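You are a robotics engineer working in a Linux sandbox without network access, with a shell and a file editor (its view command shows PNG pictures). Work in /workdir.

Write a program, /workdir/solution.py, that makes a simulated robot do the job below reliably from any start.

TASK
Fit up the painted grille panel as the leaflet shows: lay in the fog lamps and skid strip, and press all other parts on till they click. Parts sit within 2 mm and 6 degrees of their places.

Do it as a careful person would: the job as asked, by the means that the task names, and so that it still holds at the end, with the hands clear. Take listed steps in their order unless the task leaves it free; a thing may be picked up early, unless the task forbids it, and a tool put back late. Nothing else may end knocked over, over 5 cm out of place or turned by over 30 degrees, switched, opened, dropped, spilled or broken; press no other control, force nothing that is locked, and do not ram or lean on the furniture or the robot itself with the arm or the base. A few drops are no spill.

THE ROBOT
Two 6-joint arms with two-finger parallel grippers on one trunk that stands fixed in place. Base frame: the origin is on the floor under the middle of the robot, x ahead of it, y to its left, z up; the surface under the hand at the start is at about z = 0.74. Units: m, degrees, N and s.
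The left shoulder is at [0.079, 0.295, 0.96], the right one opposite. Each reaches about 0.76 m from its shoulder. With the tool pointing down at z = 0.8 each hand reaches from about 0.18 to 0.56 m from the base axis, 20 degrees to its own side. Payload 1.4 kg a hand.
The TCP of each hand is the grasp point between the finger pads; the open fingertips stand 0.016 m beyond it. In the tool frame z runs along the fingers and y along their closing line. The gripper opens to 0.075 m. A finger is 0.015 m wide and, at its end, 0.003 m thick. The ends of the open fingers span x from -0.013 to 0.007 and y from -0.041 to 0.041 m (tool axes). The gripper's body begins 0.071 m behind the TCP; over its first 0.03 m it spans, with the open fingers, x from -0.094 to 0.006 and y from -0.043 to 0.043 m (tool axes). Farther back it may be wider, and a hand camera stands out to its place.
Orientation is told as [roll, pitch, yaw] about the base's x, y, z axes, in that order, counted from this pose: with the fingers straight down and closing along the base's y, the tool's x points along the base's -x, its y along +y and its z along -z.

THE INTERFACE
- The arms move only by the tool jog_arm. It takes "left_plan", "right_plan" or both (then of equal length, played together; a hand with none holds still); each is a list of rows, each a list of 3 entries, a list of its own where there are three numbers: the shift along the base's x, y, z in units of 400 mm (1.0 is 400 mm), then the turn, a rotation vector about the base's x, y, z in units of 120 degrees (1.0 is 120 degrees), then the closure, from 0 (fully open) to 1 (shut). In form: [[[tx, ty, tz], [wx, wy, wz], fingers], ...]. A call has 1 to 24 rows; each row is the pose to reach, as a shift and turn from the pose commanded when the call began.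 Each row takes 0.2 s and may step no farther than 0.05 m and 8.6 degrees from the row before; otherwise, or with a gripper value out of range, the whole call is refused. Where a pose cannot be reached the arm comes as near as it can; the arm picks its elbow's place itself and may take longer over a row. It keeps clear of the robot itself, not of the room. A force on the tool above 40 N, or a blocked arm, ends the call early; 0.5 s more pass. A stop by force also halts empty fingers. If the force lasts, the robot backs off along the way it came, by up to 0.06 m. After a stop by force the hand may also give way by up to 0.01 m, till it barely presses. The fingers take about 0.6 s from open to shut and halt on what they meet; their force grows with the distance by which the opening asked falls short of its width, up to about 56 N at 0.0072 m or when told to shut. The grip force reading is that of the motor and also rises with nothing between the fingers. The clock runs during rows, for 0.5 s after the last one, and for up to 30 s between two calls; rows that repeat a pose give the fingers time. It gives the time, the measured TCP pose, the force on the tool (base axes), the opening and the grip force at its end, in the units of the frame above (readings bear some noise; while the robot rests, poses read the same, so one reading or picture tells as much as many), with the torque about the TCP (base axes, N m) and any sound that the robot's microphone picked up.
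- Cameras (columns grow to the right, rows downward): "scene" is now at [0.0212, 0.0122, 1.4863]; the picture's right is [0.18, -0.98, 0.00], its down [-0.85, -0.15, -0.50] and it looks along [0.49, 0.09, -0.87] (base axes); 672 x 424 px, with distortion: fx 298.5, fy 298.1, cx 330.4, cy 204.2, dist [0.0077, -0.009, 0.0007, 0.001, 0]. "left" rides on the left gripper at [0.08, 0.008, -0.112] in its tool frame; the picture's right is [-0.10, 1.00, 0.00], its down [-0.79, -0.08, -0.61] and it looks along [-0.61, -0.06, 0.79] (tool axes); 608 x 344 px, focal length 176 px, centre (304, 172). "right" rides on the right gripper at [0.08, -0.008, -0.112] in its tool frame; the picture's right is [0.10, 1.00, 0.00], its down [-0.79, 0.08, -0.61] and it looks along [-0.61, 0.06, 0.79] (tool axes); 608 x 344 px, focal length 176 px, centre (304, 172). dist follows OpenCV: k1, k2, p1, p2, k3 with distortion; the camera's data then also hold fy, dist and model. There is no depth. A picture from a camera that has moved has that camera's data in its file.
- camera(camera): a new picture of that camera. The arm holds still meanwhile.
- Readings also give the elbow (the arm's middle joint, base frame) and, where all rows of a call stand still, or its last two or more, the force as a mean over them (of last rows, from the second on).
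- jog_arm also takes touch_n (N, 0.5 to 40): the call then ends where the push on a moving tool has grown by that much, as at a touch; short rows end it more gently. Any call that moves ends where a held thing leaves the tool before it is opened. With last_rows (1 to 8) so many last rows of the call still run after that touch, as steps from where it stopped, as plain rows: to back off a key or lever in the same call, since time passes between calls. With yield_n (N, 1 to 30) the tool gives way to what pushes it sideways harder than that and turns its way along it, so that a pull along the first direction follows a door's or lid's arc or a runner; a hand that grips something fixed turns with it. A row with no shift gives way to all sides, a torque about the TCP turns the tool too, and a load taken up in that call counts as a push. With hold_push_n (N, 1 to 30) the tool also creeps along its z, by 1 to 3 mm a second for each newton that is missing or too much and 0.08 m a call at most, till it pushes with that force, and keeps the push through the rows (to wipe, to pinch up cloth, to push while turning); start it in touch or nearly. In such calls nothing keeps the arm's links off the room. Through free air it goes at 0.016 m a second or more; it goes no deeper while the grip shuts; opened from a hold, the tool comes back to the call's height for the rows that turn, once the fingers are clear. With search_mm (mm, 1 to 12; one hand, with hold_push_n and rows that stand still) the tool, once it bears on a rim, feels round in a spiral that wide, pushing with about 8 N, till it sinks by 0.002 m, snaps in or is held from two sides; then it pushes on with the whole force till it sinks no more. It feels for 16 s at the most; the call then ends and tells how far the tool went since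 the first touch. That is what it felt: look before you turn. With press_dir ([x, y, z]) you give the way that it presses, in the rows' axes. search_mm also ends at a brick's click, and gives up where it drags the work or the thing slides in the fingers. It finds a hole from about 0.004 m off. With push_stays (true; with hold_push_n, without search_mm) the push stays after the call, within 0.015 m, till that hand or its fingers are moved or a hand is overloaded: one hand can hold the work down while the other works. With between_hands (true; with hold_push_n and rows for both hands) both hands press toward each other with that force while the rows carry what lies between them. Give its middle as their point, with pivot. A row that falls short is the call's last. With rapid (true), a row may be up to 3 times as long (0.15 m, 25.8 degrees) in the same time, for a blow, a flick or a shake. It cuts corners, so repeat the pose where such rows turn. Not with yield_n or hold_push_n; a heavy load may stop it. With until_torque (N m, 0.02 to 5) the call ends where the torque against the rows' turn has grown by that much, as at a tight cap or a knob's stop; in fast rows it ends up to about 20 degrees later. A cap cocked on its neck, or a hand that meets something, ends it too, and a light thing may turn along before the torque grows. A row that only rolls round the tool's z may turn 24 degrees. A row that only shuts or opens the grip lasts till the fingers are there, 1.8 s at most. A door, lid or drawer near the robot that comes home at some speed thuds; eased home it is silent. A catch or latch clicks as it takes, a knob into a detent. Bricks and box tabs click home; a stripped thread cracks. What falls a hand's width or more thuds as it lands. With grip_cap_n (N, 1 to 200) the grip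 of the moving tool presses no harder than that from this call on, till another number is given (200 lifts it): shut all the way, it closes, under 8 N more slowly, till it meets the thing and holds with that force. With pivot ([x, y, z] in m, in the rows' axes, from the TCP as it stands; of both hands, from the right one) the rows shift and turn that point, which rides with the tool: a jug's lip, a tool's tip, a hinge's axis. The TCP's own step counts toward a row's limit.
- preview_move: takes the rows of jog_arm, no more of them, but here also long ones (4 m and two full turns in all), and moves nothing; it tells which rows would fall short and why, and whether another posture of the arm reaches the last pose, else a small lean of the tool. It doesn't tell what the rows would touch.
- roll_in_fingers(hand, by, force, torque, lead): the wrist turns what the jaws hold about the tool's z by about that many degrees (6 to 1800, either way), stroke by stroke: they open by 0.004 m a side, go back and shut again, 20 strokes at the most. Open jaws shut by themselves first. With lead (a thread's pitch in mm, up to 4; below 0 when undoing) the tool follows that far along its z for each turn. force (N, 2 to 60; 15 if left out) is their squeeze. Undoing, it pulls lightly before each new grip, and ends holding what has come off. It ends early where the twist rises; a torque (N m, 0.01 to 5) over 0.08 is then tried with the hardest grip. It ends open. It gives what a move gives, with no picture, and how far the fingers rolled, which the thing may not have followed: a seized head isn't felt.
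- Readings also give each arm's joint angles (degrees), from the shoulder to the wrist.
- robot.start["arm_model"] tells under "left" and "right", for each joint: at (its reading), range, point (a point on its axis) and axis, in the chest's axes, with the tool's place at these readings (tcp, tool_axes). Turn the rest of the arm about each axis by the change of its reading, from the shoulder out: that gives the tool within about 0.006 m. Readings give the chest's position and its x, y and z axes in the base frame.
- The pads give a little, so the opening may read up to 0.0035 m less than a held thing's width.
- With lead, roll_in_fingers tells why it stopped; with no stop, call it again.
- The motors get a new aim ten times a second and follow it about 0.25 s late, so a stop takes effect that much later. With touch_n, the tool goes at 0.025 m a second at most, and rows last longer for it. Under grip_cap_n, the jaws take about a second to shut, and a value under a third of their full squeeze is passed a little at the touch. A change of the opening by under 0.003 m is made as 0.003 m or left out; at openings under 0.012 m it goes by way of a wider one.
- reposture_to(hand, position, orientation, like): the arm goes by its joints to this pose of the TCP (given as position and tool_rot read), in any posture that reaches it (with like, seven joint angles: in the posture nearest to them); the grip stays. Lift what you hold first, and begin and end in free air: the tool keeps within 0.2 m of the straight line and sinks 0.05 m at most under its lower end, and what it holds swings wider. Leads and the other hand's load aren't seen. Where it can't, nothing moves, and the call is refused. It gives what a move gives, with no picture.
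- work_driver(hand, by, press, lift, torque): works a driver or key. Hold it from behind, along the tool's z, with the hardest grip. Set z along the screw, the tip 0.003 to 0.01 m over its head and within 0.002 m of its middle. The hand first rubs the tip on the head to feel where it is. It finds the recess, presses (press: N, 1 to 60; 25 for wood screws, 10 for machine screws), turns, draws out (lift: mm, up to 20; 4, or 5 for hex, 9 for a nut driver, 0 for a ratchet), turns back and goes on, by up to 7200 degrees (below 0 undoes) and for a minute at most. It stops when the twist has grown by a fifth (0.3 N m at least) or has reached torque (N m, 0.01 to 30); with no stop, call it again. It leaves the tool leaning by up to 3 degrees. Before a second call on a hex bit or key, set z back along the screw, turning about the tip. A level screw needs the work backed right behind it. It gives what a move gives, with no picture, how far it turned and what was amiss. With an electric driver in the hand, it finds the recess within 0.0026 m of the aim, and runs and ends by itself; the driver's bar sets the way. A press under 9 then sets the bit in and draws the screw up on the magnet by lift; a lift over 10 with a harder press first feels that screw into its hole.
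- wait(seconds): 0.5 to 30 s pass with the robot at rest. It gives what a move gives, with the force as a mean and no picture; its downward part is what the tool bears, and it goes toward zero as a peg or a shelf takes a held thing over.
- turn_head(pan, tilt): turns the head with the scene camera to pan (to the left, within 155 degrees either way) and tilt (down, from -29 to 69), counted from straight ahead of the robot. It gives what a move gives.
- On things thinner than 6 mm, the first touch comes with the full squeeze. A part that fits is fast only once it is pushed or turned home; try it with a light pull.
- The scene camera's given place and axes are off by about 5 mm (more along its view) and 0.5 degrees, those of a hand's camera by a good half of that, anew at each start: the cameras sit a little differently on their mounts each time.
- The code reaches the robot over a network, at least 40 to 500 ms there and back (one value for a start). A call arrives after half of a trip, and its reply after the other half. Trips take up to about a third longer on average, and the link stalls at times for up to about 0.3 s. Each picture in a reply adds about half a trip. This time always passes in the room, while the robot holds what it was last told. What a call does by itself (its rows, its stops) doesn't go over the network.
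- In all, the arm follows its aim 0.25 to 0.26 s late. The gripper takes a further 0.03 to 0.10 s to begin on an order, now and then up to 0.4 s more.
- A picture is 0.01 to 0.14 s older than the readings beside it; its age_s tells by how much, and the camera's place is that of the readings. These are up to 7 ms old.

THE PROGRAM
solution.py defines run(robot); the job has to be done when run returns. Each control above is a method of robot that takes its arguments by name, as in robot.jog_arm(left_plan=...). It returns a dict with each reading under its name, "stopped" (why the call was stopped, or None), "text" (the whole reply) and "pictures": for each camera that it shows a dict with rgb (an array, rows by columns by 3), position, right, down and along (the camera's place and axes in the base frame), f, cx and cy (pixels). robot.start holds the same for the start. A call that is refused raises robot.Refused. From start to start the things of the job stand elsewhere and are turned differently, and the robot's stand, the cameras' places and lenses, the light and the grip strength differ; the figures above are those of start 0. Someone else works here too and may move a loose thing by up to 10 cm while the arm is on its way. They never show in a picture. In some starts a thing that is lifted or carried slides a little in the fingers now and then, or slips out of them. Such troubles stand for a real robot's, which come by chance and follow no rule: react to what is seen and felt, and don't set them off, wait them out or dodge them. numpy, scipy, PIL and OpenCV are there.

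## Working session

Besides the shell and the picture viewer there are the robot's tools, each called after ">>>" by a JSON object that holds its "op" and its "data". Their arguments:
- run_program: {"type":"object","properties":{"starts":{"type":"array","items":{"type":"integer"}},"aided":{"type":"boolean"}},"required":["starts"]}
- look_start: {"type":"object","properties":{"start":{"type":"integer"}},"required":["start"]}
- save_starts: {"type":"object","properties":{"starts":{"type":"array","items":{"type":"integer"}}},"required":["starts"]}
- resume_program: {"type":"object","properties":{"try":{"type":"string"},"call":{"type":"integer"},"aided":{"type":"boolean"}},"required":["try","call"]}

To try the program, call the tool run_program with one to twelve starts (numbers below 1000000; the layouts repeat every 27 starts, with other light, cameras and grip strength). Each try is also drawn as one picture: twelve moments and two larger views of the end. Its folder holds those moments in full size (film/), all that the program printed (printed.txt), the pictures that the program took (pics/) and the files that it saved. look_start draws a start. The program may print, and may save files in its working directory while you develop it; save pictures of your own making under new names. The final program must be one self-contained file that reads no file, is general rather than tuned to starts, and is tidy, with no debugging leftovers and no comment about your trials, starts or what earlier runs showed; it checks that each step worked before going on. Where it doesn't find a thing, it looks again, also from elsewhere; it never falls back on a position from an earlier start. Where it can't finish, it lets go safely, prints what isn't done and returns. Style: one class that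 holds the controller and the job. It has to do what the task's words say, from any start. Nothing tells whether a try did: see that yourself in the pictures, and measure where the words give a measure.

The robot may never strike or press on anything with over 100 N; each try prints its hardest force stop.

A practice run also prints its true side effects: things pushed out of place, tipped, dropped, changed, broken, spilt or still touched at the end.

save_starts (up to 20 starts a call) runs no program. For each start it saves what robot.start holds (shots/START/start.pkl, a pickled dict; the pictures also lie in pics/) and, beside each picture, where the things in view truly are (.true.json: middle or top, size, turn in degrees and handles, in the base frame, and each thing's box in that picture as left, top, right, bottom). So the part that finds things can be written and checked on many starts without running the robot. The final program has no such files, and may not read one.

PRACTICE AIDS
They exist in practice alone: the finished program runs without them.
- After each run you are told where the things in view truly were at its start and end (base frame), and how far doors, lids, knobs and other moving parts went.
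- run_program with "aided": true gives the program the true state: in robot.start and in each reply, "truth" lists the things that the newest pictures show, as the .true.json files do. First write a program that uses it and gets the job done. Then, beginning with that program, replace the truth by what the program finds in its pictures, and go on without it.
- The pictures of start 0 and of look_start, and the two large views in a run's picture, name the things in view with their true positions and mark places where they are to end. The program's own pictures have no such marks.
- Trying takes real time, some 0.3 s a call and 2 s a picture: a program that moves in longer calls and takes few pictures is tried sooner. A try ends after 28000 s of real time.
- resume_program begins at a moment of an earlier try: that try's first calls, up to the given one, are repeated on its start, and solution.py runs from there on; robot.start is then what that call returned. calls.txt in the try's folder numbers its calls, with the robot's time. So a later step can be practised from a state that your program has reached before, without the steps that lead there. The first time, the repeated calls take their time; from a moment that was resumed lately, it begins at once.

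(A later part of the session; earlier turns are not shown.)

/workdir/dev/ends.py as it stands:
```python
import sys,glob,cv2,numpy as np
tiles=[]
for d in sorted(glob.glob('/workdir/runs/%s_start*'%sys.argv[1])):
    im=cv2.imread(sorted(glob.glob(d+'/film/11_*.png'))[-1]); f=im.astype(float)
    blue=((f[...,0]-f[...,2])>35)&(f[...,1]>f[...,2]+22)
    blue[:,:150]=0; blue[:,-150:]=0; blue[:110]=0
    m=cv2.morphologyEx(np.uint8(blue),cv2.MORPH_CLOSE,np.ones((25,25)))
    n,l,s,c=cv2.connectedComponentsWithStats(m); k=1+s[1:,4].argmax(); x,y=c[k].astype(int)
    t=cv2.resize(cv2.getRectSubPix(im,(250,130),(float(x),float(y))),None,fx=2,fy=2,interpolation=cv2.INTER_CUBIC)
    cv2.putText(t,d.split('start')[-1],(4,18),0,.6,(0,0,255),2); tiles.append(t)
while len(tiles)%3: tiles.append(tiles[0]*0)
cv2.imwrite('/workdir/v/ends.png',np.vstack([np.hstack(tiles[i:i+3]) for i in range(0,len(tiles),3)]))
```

>>> {"op": "run_program", "data": {"starts": [3048,3049,3050,3051,3052,3053,3054,3055,3056,3057,3058,3059]}}

```text
start 3048: the program ran to its end; ended at 2025 s after 1010 calls; force stops 0; side effects: none; picture: runs/067_start3048/film.png
truly, at the start (base frame, m): fog lamp middle [0.454, 0.4, 0.758], turned 30.0 degrees; fog lamp middle [0.335, 0.614, 0.758], turned -147.0 degrees; skid strip middle [0.486, -0.322, 0.746], turned -86.0 degrees; longest chrome slat middle [0.263, 0.254, 0.747], turned -91.0 degrees; long chrome slat middle [0.384, 0.057, 0.747], turned -92.0 degrees; short chrome slat middle [0.324, 0.001, 0.747], turned -90.0 degrees; shortest chrome slat middle [0.363, 0.262, 0.747], turned -74.0 degrees; lamp ring middle [0.305, 0.52, 0.749], turned -142.0 degrees; lamp ring middle [0.689, 0.35, 0.749], turned 8.0 degrees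; running lamp middle [0.311, 0.427, 0.749], turned -51.0 degrees; running lamp middle [0.62, 0.539, 0.749], turned -123.0 degrees; parking sensor middle [0.633, 0.049, 0.75], turned -141.0 degrees; parking sensor middle [0.744, -0.225, 0.75], turned -9.0 degrees; radar cover middle [0.283, -0.09, 0.748], turned 79.0 degrees; front camera middle [0.535, -0.204, 0.751], turned -46.0 degrees; towing eye cover middle [0.654, -0.154, 0.748], turned -86.0 degrees
truly, at the end (base frame, m): fog lamp middle [0.483, 0.322, 0.776], turned -98.0 degrees; fog lamp middle [0.527, -0.047, 0.776], turned 132.0 degrees; skid strip middle [0.418, 0.128, 0.777], turned 97.0 degrees; longest chrome slat middle [0.577, 0.146, 0.779], turned -83.0 degrees; long chrome slat middle [0.549, 0.143, 0.779], turned -83.0 degrees; short chrome slat middle [0.521, 0.14, 0.779], turned -83.0 degrees; shortest chrome slat middle [0.493, 0.136, 0.779], turned -83.0 degrees; lamp ring middle [0.483, 0.323, 0.783], turned 139.0 degrees; lamp ring middle [0.527, -0.047, 0.783], turned -59.0 degrees; running lamp middle [0.549, 0.332, 0.776], turned -83.0 degrees; running lamp middle [0.593, -0.041, 0.776], turned 97.0 degrees; parking sensor middle [0.455, 0.257, 0.772], turned 176.0 degrees; parking sensor middle [0.484, 0.01, 0.772], turned 84.0 degrees; radar cover middle [0.448, 0.192, 0.775], turned 97.0 degrees; front camera middle [0.455, 0.132, 0.775], turned 97.0 degrees; towing eye cover middle [0.462, 0.072, 0.775], turned -103.0 degrees

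start 3049: the program ran to its end; ended at 1422 s after 514 calls; force stops 0; side effects: none; picture: runs/067_start3049/film.png
truly, at the start (base frame, m): fog lamp middle [0.32, 0.249, 0.758], turned -104.0 degrees; fog lamp middle [0.64, 0.049, 0.758], turned 2.0 degrees; skid strip middle [0.407, -0.623, 0.746], turned 156.0 degrees; longest chrome slat middle [0.262, -0.012, 0.747], turned -92.0 degrees; long chrome slat middle [0.304, -0.274, 0.747], turned 90.0 degrees; short chrome slat middle [0.266, -0.262, 0.747], turned -89.0 degrees; shortest chrome slat middle [0.349, -0.007, 0.747], turned -89.0 degrees; lamp ring middle [0.425, 0.166, 0.749], turned 22.0 degrees; lamp ring middle [0.285, 0.163, 0.749], turned 124.0 degrees; running lamp middle [0.451, 0.241, 0.749], turned -174.0 degrees; running lamp middle [0.358, 0.33, 0.749], turned -154.0 degrees; parking sensor middle [0.21, -0.352, 0.75], turned 68.0 degrees; parking sensor middle [0.644, -0.299, 0.75], turned 166.0 degrees; radar cover middle [0.65, -0.118, 0.748], turned 140.0 degrees; front camera middle [0.595, -0.459, 0.751], turned -15.0 degrees; towing eye cover middle [0.642, -0.411, 0.748], turned -93.0 degrees
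truly, at the end (base frame, m): fog lamp middle [0.483, 0.038, 0.776], turned -78.0 degrees; fog lamp middle [0.545, 0.0, 0.792], turned -39.0 degrees; skid strip middle [0.407, -0.623, 0.746], turned 156.0 degrees; longest chrome slat middle [0.546, -0.151, 0.779], turned 87.0 degrees; long chrome slat middle [0.518, -0.15, 0.779], turned 87.0 degrees; short chrome slat middle [0.49, -0.149, 0.779], turned -93.0 degrees; shortest chrome slat middle [0.462, -0.147, 0.779], turned -93.0 degrees; lamp ring middle [0.425, 0.166, 0.749], turned 22.0 degrees; lamp ring middle [0.285, 0.163, 0.749], turned 124.0 degrees; running lamp middle [0.451, 0.241, 0.749], turned -174.0 degrees; running lamp middle [0.358, 0.33, 0.749], turned -154.0 degrees; parking sensor middle [0.21, -0.352, 0.75], turned 68.0 degrees; parking sensor middle [0.644, -0.299, 0.75], turned 166.0 degrees; radar cover middle [0.455, -0.509, 0.749], turned 133.0 degrees; front camera middle [0.595, -0.459, 0.751], turned -15.0 degrees; towing eye cover middle [0.642, -0.411, 0.748], turned -93.0 degrees
Trouble: the left arm was held up (stopped in row 15 (left hand): the held thing left the tool; the commanded pose is now the measured one).
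Trouble: no fog lamp is in sight.
Trouble: no fog lamp is in sight.
Trouble: no fog lamp is in sight.
Trouble: no fog lamp is in sight.
Trouble: no fog lamp is in sight.
Trouble: no fog lamp is in sight.
Trouble: no fog lamp is in sight.
Not done: fog lamp, lamp ring, lamp ring, running lamp, running lamp, parking sensor, parking sensor, towing eye cover, front camera, radar cover, skid strip, push rivet, push rivet, push rivet, push rivet

start 3050: the program ran to its end; ended at 1997 s after 941 calls; force stops 0; side effects: none; picture: runs/067_start3050/film.png
truly, at the start (base frame, m): fog lamp middle [0.646, 0.175, 0.758], turned 99.0 degrees; fog lamp middle [0.692, 0.305, 0.758], turned 106.0 degrees; skid strip middle [0.581, -0.487, 0.746], turned -100.0 degrees; longest chrome slat middle [0.334, 0.155, 0.747], turned -89.0 degrees; long chrome slat middle [0.342, -0.19, 0.747], turned -90.0 degrees; short chrome slat middle [0.284, -0.181, 0.747], turned -107.0 degrees; shortest chrome slat middle [0.372, 0.126, 0.747], turned -91.0 degrees; lamp ring middle [0.563, 0.243, 0.749], turned -85.0 degrees; lamp ring middle [0.55, 0.363, 0.749], turned -78.0 degrees; running lamp middle [0.457, 0.241, 0.749], turned -133.0 degrees; running lamp middle [0.388, 0.275, 0.749], turned -109.0 degrees; parking sensor middle [0.641, -0.075, 0.75], turned 21.0 degrees; radar cover middle [0.51, -0.418, 0.748], turned -4.0 degrees; front camera middle [0.31, -0.544, 0.751], turned 91.0 degrees; towing eye cover middle [0.431, -0.611, 0.748], turned 126.0 degrees; push rivet middle [0.475, -0.352, 0.746], turned -55.0 degrees
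truly, at the end (base frame, m): fog lamp middle [0.525, 0.108, 0.776], turned 87.0 degrees; fog lamp middle [0.507, -0.264, 0.776], turned -151.0 degrees; skid strip middle [0.428, -0.074, 0.777], turned 87.0 degrees; longest chrome slat middle [0.588, -0.082, 0.779], turned -93.0 degrees; long chrome slat middle [0.56, -0.08, 0.779], turned 87.0 degrees; short chrome slat middle [0.532, -0.079, 0.779], turned 87.0 degrees; shortest chrome slat middle [0.504, -0.077, 0.779], turned -93.0 degrees; lamp ring middle [0.507, -0.264, 0.783], turned 136.0 degrees; lamp ring middle [0.525, 0.108, 0.783], turned 58.0 degrees; running lamp middle [0.572, -0.269, 0.776], turned 87.0 degrees; running lamp middle [0.591, 0.107, 0.776], turned -93.0 degrees; parking sensor middle [0.474, -0.2, 0.772], turned 158.0 degrees; parking sensor middle [0.486, 0.048, 0.772], turned 0.0 degrees; radar cover middle [0.469, -0.016, 0.775], turned 87.0 degrees; front camera middle [0.466, -0.075, 0.775], turned 87.0 degrees; towing eye cover middle [0.463, -0.135, 0.775], turned 48.0 degrees

start 3051: the program ran to its end; ended at 1837 s after 897 calls; force stops 0; side effects: none; picture: runs/067_start3051/film.png
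truly, at the start (base frame, m): fog lamp middle [0.41, 0.502, 0.758], turned -97.0 degrees; fog lamp middle [0.271, 0.518, 0.758], turned 159.0 degrees; skid strip middle [0.457, -0.327, 0.746], turned 3.0 degrees; longest chrome slat middle [0.283, 0.222, 0.747], turned 88.0 degrees; long chrome slat middle [0.324, -0.047, 0.747], turned -82.0 degrees; short chrome slat middle [0.401, -0.177, 0.747], turned 7.0 degrees; shortest chrome slat middle [0.367, 0.075, 0.747], turned 96.0 degrees; lamp ring middle [0.545, 0.39, 0.749], turned 129.0 degrees; lamp ring middle [0.384, 0.355, 0.749], turned 76.0 degrees; running lamp middle [0.443, 0.574, 0.749], turned -1.0 degrees; running lamp middle [0.235, 0.173, 0.749], turned 96.0 degrees; parking sensor middle [0.621, 0.161, 0.75], turned -51.0 degrees; parking sensor middle [0.464, -0.256, 0.75], turned -4.0 degrees; radar cover middle [0.616, 0.063, 0.748], turned -98.0 degrees; front camera middle [0.582, -0.163, 0.751], turned -16.0 degrees; towing eye cover middle [0.271, -0.242, 0.748], turned 130.0 degrees
truly, at the end (base frame, m): fog lamp middle [0.465, 0.287, 0.776], turned 129.0 degrees; fog lamp middle [0.503, -0.083, 0.776], turned 42.0 degrees; skid strip middle [0.396, 0.093, 0.777], turned 96.0 degrees; longest chrome slat middle [0.556, 0.11, 0.779], turned 96.0 degrees; long chrome slat middle [0.528, 0.107, 0.779], turned -84.0 degrees; short chrome slat middle [0.5, 0.104, 0.779], turned 96.0 degrees; shortest chrome slat middle [0.472, 0.101, 0.779], turned 96.0 degrees; lamp ring middle [0.503, -0.083, 0.783], turned -152.0 degrees; lamp ring middle [0.465, 0.287, 0.783], turned -39.0 degrees; running lamp middle [0.53, 0.296, 0.776], turned 96.0 degrees; running lamp middle [0.569, -0.078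, 0.776], turned 96.0 degrees; parking sensor middle [0.435, 0.222, 0.772], turned -31.0 degrees; parking sensor middle [0.461, -0.025, 0.772], turned 33.0 degrees; radar cover middle [0.428, 0.157, 0.775], turned -84.0 degrees; front camera middle [0.434, 0.097, 0.775], turned 96.0 degrees; towing eye cover middle [0.441, 0.037, 0.775], turned -159.0 degrees

start 3052: the program ran to its end; ended at 2134 s after 922 calls; force stops 0; side effects: none; picture: runs/067_start3052/film.png
truly, at the start (base frame, m): fog lamp middle [0.603, -0.047, 0.758], turned -17.0 degrees; fog lamp middle [0.43, 0.236, 0.758], turned -159.0 degrees; skid strip middle [0.385, -0.563, 0.746], turned -16.0 degrees; longest chrome slat middle [0.27, 0.026, 0.747], turned -101.0 degrees; long chrome slat middle [0.212, -0.122, 0.747], turned -94.0 degrees; short chrome slat middle [0.232, -0.239, 0.747], turned -95.0 degrees; shortest chrome slat middle [0.328, -0.047, 0.747], turned -103.0 degrees; lamp ring middle [0.375, 0.147, 0.749], turned -97.0 degrees; lamp ring middle [0.289, 0.302, 0.749], turned -13.0 degrees; running lamp middle [0.512, 0.328, 0.749], turned -168.0 degrees; running lamp middle [0.271, 0.228, 0.749], turned -35.0 degrees; parking sensor middle [0.368, -0.372, 0.75], turned 28.0 degrees; parking sensor middle [0.281, -0.292, 0.75], turned 147.0 degrees; radar cover middle [0.281, -0.359, 0.748], turned 117.0 degrees; front camera middle [0.52, -0.425, 0.751], turned -29.0 degrees; towing eye cover middle [0.428, -0.422, 0.748], turned -61.0 degrees
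truly, at the end (base frame, m): fog lamp middle [0.438, -0.314, 0.776], turned -31.0 degrees; fog lamp middle [0.474, 0.056, 0.776], turned 14.0 degrees; skid strip middle [0.369, -0.12, 0.777], turned 84.0 degrees; longest chrome slat middle [0.528, -0.136, 0.779], turned -96.0 degrees; long chrome slat middle [0.5, -0.133, 0.779], turned 84.0 degrees; short chrome slat middle [0.472, -0.13, 0.779], turned -96.0 degrees; shortest chrome slat middle [0.444, -0.128, 0.779], turned -96.0 degrees; lamp ring middle [0.474, 0.056, 0.783], turned 45.0 degrees; lamp ring middle [0.438, -0.314, 0.783], turned -176.0 degrees; running lamp middle [0.503, -0.322, 0.776], turned 84.0 degrees; running lamp middle [0.54, 0.052, 0.776], turned 84.0 degrees; parking sensor middle [0.432, -0.002, 0.772], turned 108.0 degrees; parking sensor middle [0.408, -0.249, 0.772], turned 107.0 degrees; radar cover middle [0.412, -0.064, 0.775], turned -96.0 degrees; front camera middle [0.406, -0.124, 0.775], turned 85.0 degrees; towing eye cover middle [0.4, -0.184, 0.775], turned 87.0 degrees
Trouble: the parking sensor isn't where it was seen.

start 3053: the program ran to its end; ended at 1955 s after 940 calls; force stops 0; side effects: none; picture: runs/067_start3053/film.png
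truly, at the start (base frame, m): fog lamp middle [0.622, 0.053, 0.758], turned 76.0 degrees; fog lamp middle [0.505, 0.275, 0.758], turned 63.0 degrees; skid strip middle [0.567, -0.399, 0.746], turned -12.0 degrees; longest chrome slat middle [0.292, 0.1, 0.747], turned -75.0 degrees; long chrome slat middle [0.333, -0.155, 0.747], turned -85.0 degrees; short chrome slat middle [0.281, -0.146, 0.747], turned -94.0 degrees; shortest chrome slat middle [0.239, 0.069, 0.747], turned -90.0 degrees; lamp ring middle [0.429, 0.486, 0.749], turned -76.0 degrees; lamp ring middle [0.424, 0.357, 0.749], turned -1.0 degrees; running lamp middle [0.638, 0.343, 0.749], turned 78.0 degrees; running lamp middle [0.317, 0.309, 0.749], turned -162.0 degrees; parking sensor middle [0.463, -0.266, 0.75], turned -155.0 degrees; parking sensor middle [0.535, -0.561, 0.75], turned -81.0 degrees; radar cover middle [0.355, -0.531, 0.748], turned -90.0 degrees; front camera middle [0.381, -0.246, 0.751], turned 37.0 degrees; towing eye cover middle [0.534, -0.256, 0.748], turned 147.0 degrees
truly, at the end (base frame, m): fog lamp middle [0.495, -0.186, 0.776], turned -20.0 degrees; fog lamp middle [0.462, 0.184, 0.776], turned 7.0 degrees; skid strip middle [0.391, -0.009, 0.777], turned 95.0 degrees; longest chrome slat middle [0.551, 0.005, 0.779], turned -85.0 degrees; long chrome slat middle [0.523, 0.003, 0.779], turned -85.0 degrees; short chrome slat middle [0.495, 0.0, 0.779], turned 95.0 degrees; shortest chrome slat middle [0.467, -0.002, 0.779], turned -85.0 degrees; lamp ring middle [0.496, -0.186, 0.783], turned -158.0 degrees; lamp ring middle [0.462, 0.184, 0.783], turned 119.0 degrees; running lamp middle [0.562, -0.182, 0.776], turned -85.0 degrees; running lamp middle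 [0.528, 0.192, 0.776], turned -85.0 degrees; parking sensor middle [0.454, -0.128, 0.772], turned -43.0 degrees; parking sensor middle [0.432, 0.119, 0.772], turned 17.0 degrees; radar cover middle [0.424, 0.054, 0.775], turned -85.0 degrees; front camera middle [0.429, -0.006, 0.775], turned 95.0 degrees; towing eye cover middle [0.434, -0.065, 0.775], turned -113.0 degrees

start 3054: the program ran to its end; ended at 2312 s after 1065 calls; force stops 0; side effects: none; picture: runs/067_start3054/film.png
truly, at the start (base frame, m): fog lamp middle [0.713, 0.08, 0.758], turned 59.0 degrees; fog lamp middle [0.733, 0.304, 0.758], turned -52.0 degrees; skid strip middle [0.567, -0.449, 0.746], turned -3.0 degrees; longest chrome slat middle [0.342, 0.219, 0.747], turned -92.0 degrees; long chrome slat middle [0.379, -0.045, 0.747], turned -85.0 degrees; short chrome slat middle [0.35, -0.065, 0.747], turned 95.0 degrees; shortest chrome slat middle [0.403, 0.069, 0.747], turned -82.0 degrees; lamp ring middle [0.425, 0.304, 0.749], turned -135.0 degrees; lamp ring middle [0.523, 0.406, 0.749], turned -151.0 degrees; running lamp middle [0.654, 0.291, 0.749], turned 88.0 degrees; running lamp middle [0.314, 0.426, 0.749], turned 15.0 degrees; parking sensor middle [0.697, 0.001, 0.75], turned -162.0 degrees; parking sensor middle [0.687, -0.207, 0.75], turned -154.0 degrees; radar cover middle [0.478, -0.246, 0.748], turned 174.0 degrees; front camera middle [0.329, -0.393, 0.751], turned -53.0 degrees; towing eye cover middle [0.358, -0.465, 0.748], turned 3.0 degrees
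truly, at the end (base frame, m): fog lamp middle [0.524, 0.2, 0.776], turned 82.0 degrees; fog lamp middle [0.56, -0.17, 0.776], turned -17.0 degrees; skid strip middle [0.454, 0.006, 0.777], turned 96.0 degrees; longest chrome slat middle [0.613, 0.022, 0.779], turned -85.0 degrees; long chrome slat middle [0.586, 0.019, 0.779], turned -85.0 degrees; short chrome slat middle [0.558, 0.016, 0.779], turned 95.0 degrees; shortest chrome slat middle [0.53, 0.014, 0.779], turned -85.0 degrees; lamp ring middle [0.524, 0.2, 0.783], turned -145.0 degrees; lamp ring middle [0.559, -0.17, 0.783], turned -37.0 degrees; running lamp middle [0.625, -0.166, 0.776], turned 95.0 degrees; running lamp middle [0.59, 0.208, 0.776], turned 95.0 degrees; parking sensor middle [0.494, 0.135, 0.772], turned -14.0 degrees; parking sensor middle [0.518, -0.112, 0.772], turned -135.0 degrees; radar cover middle [0.486, 0.07, 0.775], turned 95.0 degrees; front camera middle [0.492, 0.01, 0.775], turned 95.0 degrees; towing eye cover middle [0.498, -0.049, 0.775], turned 110.0 degrees

start 3055: the program ran to its end; ended at 2086 s after 926 calls; force stops 0; side effects: none; picture: runs/067_start3055/film.png
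truly, at the start (base frame, m): fog lamp middle [0.375, 0.346, 0.758], turned 104.0 degrees; fog lamp middle [0.434, 0.473, 0.758], turned 109.0 degrees; skid strip middle [0.43, -0.492, 0.746], turned -102.0 degrees; longest chrome slat middle [0.282, 0.115, 0.747], turned 85.0 degrees; long chrome slat middle [0.292, -0.155, 0.747], turned -97.0 degrees; short chrome slat middle [0.34, -0.094, 0.747], turned 90.0 degrees; shortest chrome slat middle [0.361, 0.267, 0.747], turned -3.0 degrees; lamp ring middle [0.511, 0.297, 0.749], turned -24.0 degrees; lamp ring middle [0.693, 0.375, 0.749], turned -39.0 degrees; running lamp middle [0.659, 0.238, 0.749], turned -63.0 degrees; running lamp middle [0.336, 0.458, 0.749], turned -136.0 degrees; parking sensor middle [0.611, -0.261, 0.75], turned 107.0 degrees; parking sensor middle [0.555, -0.467, 0.75], turned 83.0 degrees; radar cover middle [0.459, -0.295, 0.748], turned 48.0 degrees; front camera middle [0.596, -0.146, 0.751], turned -178.0 degrees; towing eye cover middle [0.575, -0.31, 0.748], turned -157.0 degrees
truly, at the end (base frame, m): fog lamp middle [0.473, -0.194, 0.776], turned 58.0 degrees; fog lamp middle [0.508, 0.176, 0.776], turned 5.0 degrees; skid strip middle [0.403, -0.001, 0.777], turned -95.0 degrees; longest chrome slat middle [0.562, -0.016, 0.779], turned 85.0 degrees; long chrome slat middle [0.534, -0.013, 0.779], turned -95.0 degrees; short chrome slat middle [0.507, -0.01, 0.779], turned 85.0 degrees; shortest chrome slat middle [0.479, -0.008, 0.779], turned -95.0 degrees; lamp ring middle [0.508, 0.176, 0.783], turned 172.0 degrees; lamp ring middle [0.473, -0.194, 0.783], turned -92.0 degrees; running lamp middle [0.539, -0.202, 0.776], turned -95.0 degrees; running lamp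 middle [0.574, 0.172, 0.776], turned -95.0 degrees; parking sensor middle [0.466, 0.118, 0.772], turned 127.0 degrees; parking sensor middle [0.443, -0.129, 0.772], turned 77.0 degrees; radar cover middle [0.446, 0.056, 0.775], turned 85.0 degrees; front camera middle [0.441, -0.004, 0.775], turned 84.0 degrees; towing eye cover middle [0.435, -0.064, 0.775], turned 66.0 degrees
Trouble: the right arm was held up (stopped in row 5 (right hand): the held thing left the tool; the commanded pose is now the measured one).

start 3056: the program ran to its end; ended at 2162 s after 1003 calls; force stops 0; side effects: none; picture: runs/067_start3056/film.png
truly, at the start (base frame, m): fog lamp middle [0.457, 0.374, 0.758], turned -24.0 degrees; fog lamp middle [0.695, 0.438, 0.758], turned -128.0 degrees; skid strip middle [0.492, -0.457, 0.746], turned 1.0 degrees; longest chrome slat middle [0.344, 0.116, 0.747], turned -84.0 degrees; long chrome slat middle [0.301, -0.002, 0.747], turned -88.0 degrees; short chrome slat middle [0.414, -0.089, 0.747], turned 79.0 degrees; shortest chrome slat middle [0.411, 0.121, 0.747], turned -79.0 degrees; lamp ring middle [0.443, 0.259, 0.749], turned 27.0 degrees; lamp ring middle [0.631, 0.249, 0.749], turned -113.0 degrees; running lamp middle [0.382, 0.435, 0.749], turned 115.0 degrees; running lamp middle [0.364, 0.322, 0.749], turned -80.0 degrees; parking sensor middle [0.334, -0.22, 0.75], turned 55.0 degrees; parking sensor middle [0.605, -0.407, 0.75], turned 126.0 degrees; radar cover middle [0.398, -0.255, 0.748], turned 125.0 degrees; front camera middle [0.531, -0.276, 0.751], turned -59.0 degrees; towing eye cover middle [0.737, -0.281, 0.748], turned 17.0 degrees
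truly, at the end (base frame, m): fog lamp middle [0.542, 0.165, 0.776], turned 25.0 degrees; fog lamp middle [0.548, -0.207, 0.776], turned -86.0 degrees; skid strip middle [0.457, -0.022, 0.777], turned 91.0 degrees; longest chrome slat middle [0.617, -0.02, 0.779], turned -89.0 degrees; long chrome slat middle [0.589, -0.02, 0.779], turned -89.0 degrees; short chrome slat middle [0.561, -0.021, 0.779], turned 91.0 degrees; shortest chrome slat middle [0.533, -0.021, 0.779], turned -89.0 degrees; lamp ring middle [0.542, 0.165, 0.783], turned 26.0 degrees; lamp ring middle [0.548, -0.207, 0.783], turned 150.0 degrees; running lamp middle [0.614, -0.208, 0.776], turned -89.0 degrees; running lamp middle [0.608, 0.168, 0.776], turned -89.0 degrees; parking sensor middle [0.511, -0.145, 0.772], turned -66.0 degrees; parking sensor middle [0.507, 0.103, 0.772], turned -135.0 degrees; radar cover middle [0.494, 0.039, 0.775], turned 91.0 degrees; front camera middle [0.495, -0.021, 0.775], turned 91.0 degrees; towing eye cover middle [0.496, -0.081, 0.775], turned -138.0 degrees

start 3057: the program ran to its end; ended at 1839 s after 935 calls; force stops 0; side effects: none; picture: runs/067_start3057/film.png
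truly, at the start (base frame, m): fog lamp middle [0.381, 0.221, 0.758], turned -4.0 degrees; fog lamp middle [0.618, 0.233, 0.758], turned 109.0 degrees; skid strip middle [0.512, -0.475, 0.746], turned -6.0 degrees; longest chrome slat middle [0.316, 0.128, 0.747], turned -89.0 degrees; long chrome slat middle [0.331, -0.161, 0.747], turned -103.0 degrees; short chrome slat middle [0.266, -0.173, 0.747], turned 83.0 degrees; shortest chrome slat middle [0.366, 0.08, 0.747], turned -100.0 degrees; lamp ring middle [0.443, 0.301, 0.749], turned -146.0 degrees; lamp ring middle [0.641, 0.34, 0.749], turned -129.0 degrees; running lamp middle [0.548, 0.375, 0.749], turned 132.0 degrees; running lamp middle [0.375, 0.417, 0.749], turned 123.0 degrees; parking sensor middle [0.321, -0.475, 0.75], turned -125.0 degrees; radar cover middle [0.66, -0.201, 0.748], turned 95.0 degrees; towing eye cover middle [0.565, -0.388, 0.748], turned 172.0 degrees; push rivet middle [0.425, -0.374, 0.746], turned -141.0 degrees; push rivet middle [0.348, -0.572, 0.746], turned 34.0 degrees
truly, at the end (base frame, m): fog lamp middle [0.517, 0.13, 0.776], turned -161.0 degrees; fog lamp middle [0.491, -0.241, 0.776], turned -100.0 degrees; skid strip middle [0.417, -0.049, 0.777], turned 86.0 degrees; longest chrome slat middle [0.576, -0.061, 0.779], turned -94.0 degrees; long chrome slat middle [0.548, -0.059, 0.779], turned -94.0 degrees; short chrome slat middle [0.52, -0.057, 0.779], turned 86.0 degrees; shortest chrome slat middle [0.492, -0.055, 0.779], turned -94.0 degrees; lamp ring middle [0.517, 0.13, 0.783], turned -155.0 degrees; lamp ring middle [0.491, -0.241, 0.783], turned 29.0 degrees; running lamp middle [0.557, -0.248, 0.776], turned -94.0 degrees; running lamp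 middle [0.583, 0.127, 0.776], turned 86.0 degrees; parking sensor middle [0.46, -0.177, 0.772], turned -86.0 degrees; parking sensor middle [0.477, 0.07, 0.772], turned -170.0 degrees; radar cover middle [0.459, 0.008, 0.775], turned 86.0 degrees; front camera middle [0.455, -0.052, 0.775], turned 86.0 degrees; towing eye cover middle [0.45, -0.112, 0.775], turned 141.0 degrees
Trouble: the shortest chrome slat isn't where it was seen.

start 3058: the program ran to its end; ended at 1827 s after 914 calls; force stops 0; side effects: none; picture: runs/067_start3058/film.png
truly, at the start (base frame, m): fog lamp middle [0.343, 0.456, 0.758], turned 154.0 degrees; fog lamp middle [0.443, 0.267, 0.758], turned 149.0 degrees; skid strip middle [0.462, -0.455, 0.746], turned 2.0 degrees; longest chrome slat middle [0.248, 0.104, 0.747], turned -78.0 degrees; long chrome slat middle [0.47, -0.252, 0.747], turned 179.0 degrees; short chrome slat middle [0.33, -0.093, 0.747], turned -94.0 degrees; shortest chrome slat middle [0.332, 0.103, 0.747], turned -88.0 degrees; lamp ring middle [0.643, 0.251, 0.749], turned 165.0 degrees; lamp ring middle [0.504, 0.454, 0.749], turned -157.0 degrees; running lamp middle [0.337, 0.236, 0.749], turned -9.0 degrees; running lamp middle [0.359, 0.367, 0.749], turned -58.0 degrees; parking sensor middle [0.242, -0.101, 0.75], turned -69.0 degrees; parking sensor middle [0.679, -0.275, 0.75], turned -143.0 degrees; radar cover middle [0.264, -0.243, 0.748], turned 6.0 degrees; front camera middle [0.625, -0.077, 0.751], turned 13.0 degrees; towing eye cover middle [0.257, -0.176, 0.748], turned -154.0 degrees
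truly, at the end (base frame, m): fog lamp middle [0.46, -0.186, 0.776], turned 164.0 degrees; fog lamp middle [0.463, 0.186, 0.776], turned 107.0 degrees; skid strip middle [0.374, 0.001, 0.777], turned 90.0 degrees; longest chrome slat middle [0.533, 0.0, 0.779], turned -90.0 degrees; long chrome slat middle [0.505, 0.0, 0.779], turned -90.0 degrees; short chrome slat middle [0.477, 0.0, 0.779], turned -90.0 degrees; shortest chrome slat middle [0.449, 0.0, 0.779], turned -90.0 degrees; lamp ring middle [0.46, -0.186, 0.783], turned 135.0 degrees; lamp ring middle [0.463, 0.186, 0.783], turned 142.0 degrees; running lamp middle [0.526, -0.188, 0.776], turned 90.0 degrees; running lamp middle [0.529, 0.188, 0.776], turned -90.0 degrees; parking sensor middle [0.424, -0.124, 0.772], turned -123.0 degrees; parking sensor middle [0.426, 0.124, 0.772], turned -119.0 degrees; radar cover middle [0.412, 0.06, 0.775], turned -90.0 degrees; front camera middle [0.411, 0.0, 0.775], turned 89.0 degrees; towing eye cover middle [0.411, -0.06, 0.775], turned 170.0 degrees
Trouble: the long chrome slat isn't where it was seen.

start 3059: the program ran to its end; ended at 2219 s after 909 calls; force stops 0; side effects: none; picture: runs/067_start3059/film.png
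truly, at the start (base frame, m): fog lamp middle [0.621, 0.369, 0.758], turned -78.0 degrees; fog lamp middle [0.254, 0.357, 0.758], turned -122.0 degrees; skid strip middle [0.457, -0.487, 0.746], turned 7.0 degrees; longest chrome slat middle [0.229, 0.141, 0.747], turned -91.0 degrees; long chrome slat middle [0.332, -0.073, 0.747], turned 95.0 degrees; short chrome slat middle [0.23, -0.089, 0.747], turned -89.0 degrees; shortest chrome slat middle [0.42, 0.351, 0.747], turned 32.0 degrees; lamp ring middle [0.542, 0.554, 0.749], turned 129.0 degrees; lamp ring middle [0.432, 0.492, 0.749], turned -26.0 degrees; running lamp middle [0.548, 0.348, 0.749], turned 85.0 degrees; running lamp middle [0.326, 0.141, 0.749], turned -67.0 degrees; parking sensor middle [0.592, -0.201, 0.75], turned 95.0 degrees; parking sensor middle [0.675, -0.314, 0.75], turned -44.0 degrees; radar cover middle [0.448, -0.41, 0.748], turned -106.0 degrees; front camera middle [0.274, -0.101, 0.751], turned 131.0 degrees; towing eye cover middle [0.249, -0.379, 0.748], turned -111.0 degrees
truly, at the end (base frame, m): fog lamp middle [0.475, -0.135, 0.776], turned -124.0 degrees; fog lamp middle [0.461, 0.237, 0.776], turned -152.0 degrees; skid strip middle [0.38, 0.047, 0.777], turned 92.0 degrees; longest chrome slat middle [0.54, 0.053, 0.779], turned -88.0 degrees; long chrome slat middle [0.512, 0.052, 0.779], turned 92.0 degrees; short chrome slat middle [0.484, 0.051, 0.779], turned -88.0 degrees; shortest chrome slat middle [0.456, 0.05, 0.779], turned -88.0 degrees; lamp ring middle [0.475, -0.135, 0.783], turned 72.0 degrees; lamp ring middle [0.462, 0.237, 0.783], turned 3.0 degrees; running lamp middle [0.528, 0.241, 0.776], turned -88.0 degrees; running lamp middle [0.541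, -0.135, 0.776], turned 92.0 degrees; parking sensor middle [0.437, -0.074, 0.772], turned -92.0 degrees; parking sensor middle [0.428, 0.173, 0.772], turned 1.0 degrees; radar cover middle [0.416, 0.109, 0.775], turned -88.0 degrees; front camera middle [0.418, 0.049, 0.775], turned 92.0 degrees; towing eye cover middle [0.421, -0.011, 0.775], turned -102.0 degrees
```

```bash
cd /workdir; grep -l "Not done" runs/067*/printed.txt; python3 dev/ends.py 067; grep -n "left the tool" runs/067_start3049/calls.txt | head; tail -3 runs/067_start3049/calls.txt
```

```text
runs/067_start3049/printed.txt
512 1415.9 s jog_arm
513 1421.2 s jog_arm
514 1422.2 s jog_arm
```

View /workdir/v/ends.png

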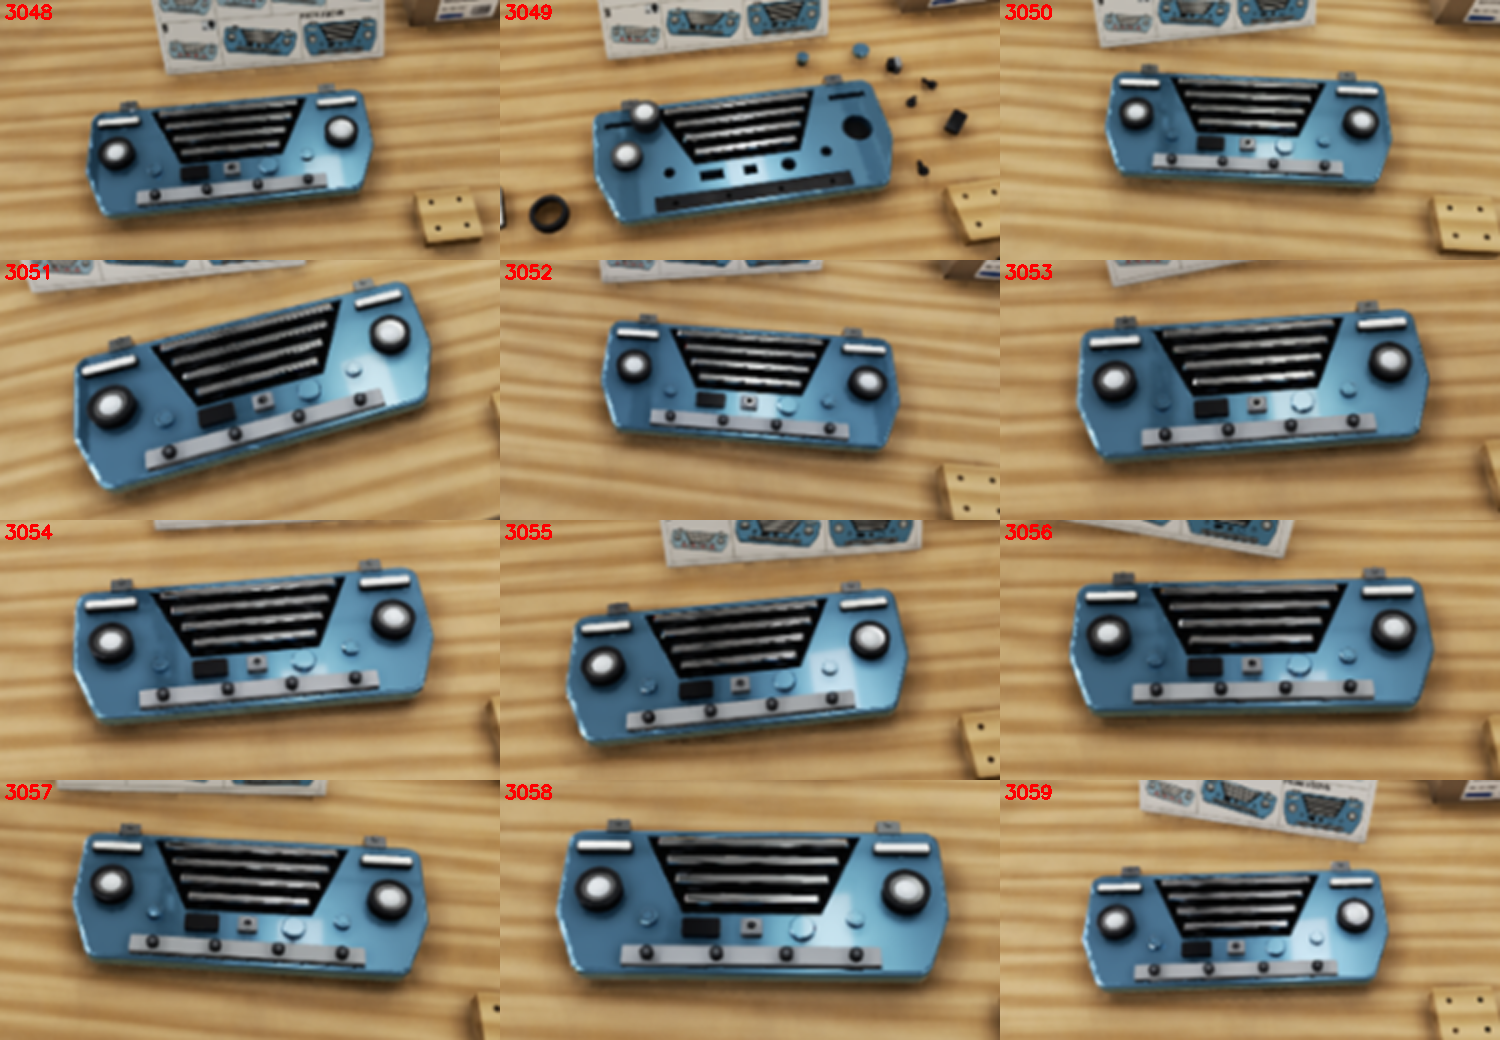

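```bash
cd /workdir && grep -n "turn_head" runs/067_start3049/calls.txt | head -5; cat dev/slips.py | head -30; cat dev/mkresume.py; sed -n 80,140p dev/hooks.py | cut -c1-260; cat dev/full.py
```

```text
5:5 18.0 s turn_head
262:262 530.4 s turn_head
300:300 670.7 s turn_head
333:333 787.6 s turn_head
368:368 906.8 s turn_head
import glob,re,pickle,numpy as np,sys,os
N=dict(s4='longest chrome slat',s3='long chrome slat',s2='short chrome slat',s1='shortest chrome slat',fog='fog lamp',ring='lamp ring',run='running lamp',sens='parking sensor',tow='towing eye cover',cam='front camera',radar='radar cover',strip='skid strip',rivet='push rivet')
tot=0
for d in sorted(sum((glob.glob('/workdir/runs/%s_*'%a) for a in sys.argv[1:]),[])):
    if not os.path.exists(d+'/log.txt'): continue
    L=open(d+'/log.txt').read().split('\n'); k=0
    for i,l in enumerate(L):
        if 'PLAN' in l: plan=l.split()[3]; w=re.search(r' w(\d+)',l)
        if 'picked' in l: k+=1; tot+=1; t0=float(l.split()[1]); c0=int(l.split()[0])
        if 'left the tool' in l and 'PRINT' not in l and 'Runtime' not in l:
            call=int(l.split()[0]); out=''
            for r in pickle.load(open(d+'/rec.pkl','rb')):
                if r['what']=='pic' and r['call']>call:
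                    T=[t for t in r['truth'] if t['name']==N.get(plan,plan)]
                    if T: out=' '.join('%s t%d'%(t['centre'],t['tilt']) for t in T); break
            print(d[-11:],plan,w and w.group(0),'pick',k,'dt %.1f calls %d'%(float(l.split()[1])-t0,call-c0),re.search(r'row \d+',l).group(0),out)
print(tot,'picks')
# usage: mkresume.py RUN picno  -> dev/res.py : goes on with the job from the state at that notice
exec(open('/workdir/dev/state.py').read())
run,n=sys.argv[1],int(sys.argv[2]); s=state(run,n); N=[r for r in s.R if r['what']=='notice'][0]
he=inverse(recpic(run,s.R,N['n']).pose)@N['pose']
open('/workdir/dev/res.py','w').write(f'''CAP=2500
def body(j):
    j.panel=np.array({s.panel.tolist()}); j.head_error=np.array({he.tolist()})
    j.fitted=[SimpleNamespace(kind=KINDS[k],pose=np.array(p),tilt=0) for k,p in {[(p.kind.name,p.pose.tolist()) for p in s.parts if p.fitted]}]
    j.clicks=sum(p.kind.clicks for p in j.fitted)
    for arm in j.arms:
        arm.opening=arm.gap
        if arm.reading[2,3]<.9: j.rise(arm,.05)
    j.room=make_room(j.fixed_bodies(),j.ground,j.table,[])
    j.persist(j.survey)
    for arm in j.arms: j.persist(j.calibrate,arm)
    for kind in [k for k in LEAFLET for _ in k.seats][len(j.fitted):][:{sys.argv[3] if len(sys.argv)>3 else 20}]: j.fit(kind)
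    for arm in j.arms: j.park(arm)
    j.take_picture('scene')
''')
    wrap(j,'single_out',after=pl)
    wrap(j,'sight',after=lambda r,arm,p:arm.held or log('  sight #%d'%S.n,to_vector(shift(*-PAD)@inverse(j.tool(arm))@p.pose@S.plan.approach@shift(*PAD))/U,true_of(j,p,p.pose)))
    wrap(j,'pick',after=lambda r,p:log(' picked #%d gap %.1f'%(S.n,p.arm.gap/MM),'grip',to_vector(shift(*-PAD)@j.in_hand(p.arm)@p.grip@shift(*PAD))/U,true_of(j,p.part,p.arm.taken_from)))
    wrap(j,'check_grip',after=lambda r,arm,*a:log('  #%d at'%S.n,to_vector(inverse(S.plan.end)@j.part_pose(arm))/U,'Fz %.0f'%arm.force[2],true_of(j,arm.held,S.plan.end)))
    _steer=j.steer
    def stw(arm,w,sp):
        q0=arm.joints.copy(); c0=backward(inverse(SHOULDER[arm.name])@arm.command); r=_steer(arm,w,sp)
        _REC.append(dict(what='steer',arm=arm.name,call=S.calls,n=S.n,q0=q0,c0=c0,w=np.float32(w),c=backward(inverse(SHOULDER[arm.name])@arm.command),q=arm.joints.copy(),F=arm.force,held=bool(arm.held),by=[f.name for f in _tb.extract_stack()[-5:-1]])); return 
    j.steer=stw
    _jog=j.jog; S.F=[]
    def jg(arm,*a): _jog(arm,*a); S.F.append(round(float(norm(arm.force))))
    j.jog=jg
    wrap(j,'press',before=lambda arm:S.F.clear(),after=lambda r,arm:log('  press',SHORT[j.fitted[-1].kind.name],arm.name,ang(j.tool(arm)),S.F,'NOCLICK' if j.click_due() else 'ok'))
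    wrap(j,'insert',after=lambda r,p:(log(' inserted',SHORT[p.part.kind.name]),dump()))
    wrap(j,'touch_down',after=lambda r,arm,t:setattr(S,'tz',(lowest(j.tool(arm),fingertips(arm.gap))-TABLE_Z)/MM))
    wrap(j,'feel_table',after=lambda r,arm,t:log('  felt %.1f'%S.tz,r))
    wrap(j,'take_back',after=lambda r,p:log('TAKEBACK gap %.1f'%(p.arm.gap/MM)))
    wrap(j,'is_home',after=lambda r,p,l:p.part.kind is SKID_STRIP and log('STRIPHOME',r,to_vector(inverse(p.seat)@j.in_hand(p.arm))/U,true_of(j,p.part,p.seat)))
    wrap(j,'shove',before=lambda p,a,r:log('SHOVE',p.kind.name,a.name,rpy(r[0]),(r[2]-r[1])[:2,3]*1e3,'z %.0f'%((apply(r[0],PAD)[2]-TABLE_Z)/MM)))
    wrap(j,'pick',before=lambda p:p is not S.plan and (setattr(S,'plan',p),log('ROLL',p.arm.name,rpy(p.part.pose@p.approach),'->',rpy(p.end@p.grip),p.end[:2,3]*1e3,joints_for(p.arm,p.end@p.grip)/DEG)))
    wrap(j,'look_for',before=lambda k:log('LOOKROUND',k.name))
def run(robot):
    j=GrilleFitter(Tap(robot)); instrument(j); _REC.append(dict(what='gains',gains=j.gains)); log('GAINS',{k:(100*v).round() for k,v in j.gains.items()})
    try: body(j)
    except TimeoutError: log('CAP')
    except Exception: log(_tb.format_exc()); _print(_tb.format_exc()[-500:])
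    log('END fitted %d clicks %d fails %d real %.0f cpu %.0f'%(len(j.fitted),j.clicks,len(j.failures),_time.time()-_S.t0,_time.process_time())); dump()
CAP=4000
def body(j): j.run(); j.take_picture('scene')
```

```bash
cd /workdir && timeout 300 python3 dev/slips.py '0[1-6]?' 2>&1 | cut -c1-150 | tail -32; sed -n 250,262p runs/067_start3049/calls.txt
```

```text
020_start63 fog  w48 pick 7 dt 2.2 calls 1 row 5 [0.584, 0.201, 0.776] t0 [0.595, 0.414, 0.758] t0
020_start76 s4  w12 pick 1 dt 2.7 calls 1 row 11 [0.438, 0.013, 0.747] t0
020_start78 fog  w48 pick 7 dt 1.4 calls 1 row 4 [0.483, 0.322, 0.776] t0 [0.331, 0.61, 0.758] t0
021_start68 s2  w12 pick 3 dt 2.4 calls 1 row 8 [0.369, -0.116, 0.747] t0
022_start84 fog  w51 pick 0 dt -75.7 calls -25 row 4 
27_start195 s3  w12 pick 3 dt 1.0 calls 1 row 3 [0.33, -0.164, 0.747] t0
27_start205 tow  w31 pick 14 dt 89.7 calls 40 row 4 [0.342, -0.529, 0.749] t0
28_start217 s3  w12 pick 1 dt 2.7 calls 1 row 11 [0.316, -0.168, 0.746] t90
28_start220 strip  w24 pick 20 dt 2.3 calls 1 row 7 [0.427, -0.49, 0.746] t0
28_start220 strip  w24 pick 21 dt 1.2 calls 1 row 4 [0.426, -0.489, 0.746] t0
0_start1016 fog  w48 pick 7 dt 1.9 calls 1 row 5 [0.499, 0.252, 0.776] t0 [0.594, 0.332, 0.758] t0
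0_start1025 rivet  w16 pick 24 dt 3.2 calls 1 row 13 
3_start1023 s3  w12 pick 5 dt 1.7 calls 1 row 6 [0.284, 0.066, 0.747] t0
3_start1029 sens  w21 pick 3 dt 1.7 calls 1 row 2 [0.764, -0.006, 0.75] t77 [0.687, -0.207, 0.75] t0
3_start1029 s3  w12 pick 7 dt 2.1 calls 1 row 5 [0.379, -0.045, 0.747] t0
3_start1031 run  w72 pick 15 dt 3.4 calls 1 row 11 [0.345, 0.069, 0.748] t90 [0.608, 0.168, 0.776] t0
3_start1031 strip  w24 pick 24 dt 75.2 calls 37 row 4 [0.492, -0.456, 0.746] t0
3_start1035 radar  w32 pick 1 dt 3.4 calls 1 row 11 [0.638, -0.256, 0.751] t60
3_start1052 fog  w48 pick 9 dt 1.7 calls 1 row 5 [0.525, 0.108, 0.776] t0 [0.347, -0.123, 0.758] t0
34_start324 s1  w11 pick 0 dt -259.5 calls -97 row 4 [0.366, 0.075, 0.747] t0
5_start1096 rivet  w16 pick 23 dt 1.8 calls 1 row 7 
5_start1102 strip  w24 pick 22 dt 81.9 calls 43 row 4 [0.668, -0.551, 0.746] t0
6_start1112 fog  w48 pick 10 dt 2.2 calls 1 row 8 [0.542, 0.165, 0.776] t0 [0.387, 0.006, 0.758] t0
6_start1129 s4  w12 pick 2 dt 53.0 calls 26 row 4 [0.366, 0.021, 0.747] t0
6_start1129 fog  w48 pick 9 dt 2.6 calls 1 row 11 [0.579, 0.099, 0.776] t0 [0.691, 0.17, 0.758] t0
9_start4039 s4  w12 pick 2 dt 2.9 calls 1 row 9 [0.285, 0.205, 0.746] t90
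0_start4039 s4  w12 pick 1 dt 77.3 calls 33 row 4 [0.407, 0.558, 0.746] t90
3_start4039 s4  w12 pick 0 dt -110.2 calls -62 row 4 
2_start3029 rivet  w16 pick 28 dt 3.2 calls 1 row 13 
2_start3029 rivet  w16 pick 28 dt 66.4 calls 28 row 3 
5_start3029 rivet  w16 pick 0 dt -159.9 calls -1074 row 2 
4256 picks
250 503.6 s camera
251 504.9 s jog_arm
252 508.2 s jog_arm
253 508.3 s camera
254 509.8 s jog_arm
255 511.5 s jog_arm
256 512.9 s jog_arm
257 517.1 s jog_arm
258 518.9 s jog_arm
259 520.7 s jog_arm
260 526.1 s jog_arm
261 529.2 s jog_arm
262 530.4 s turn_head
```

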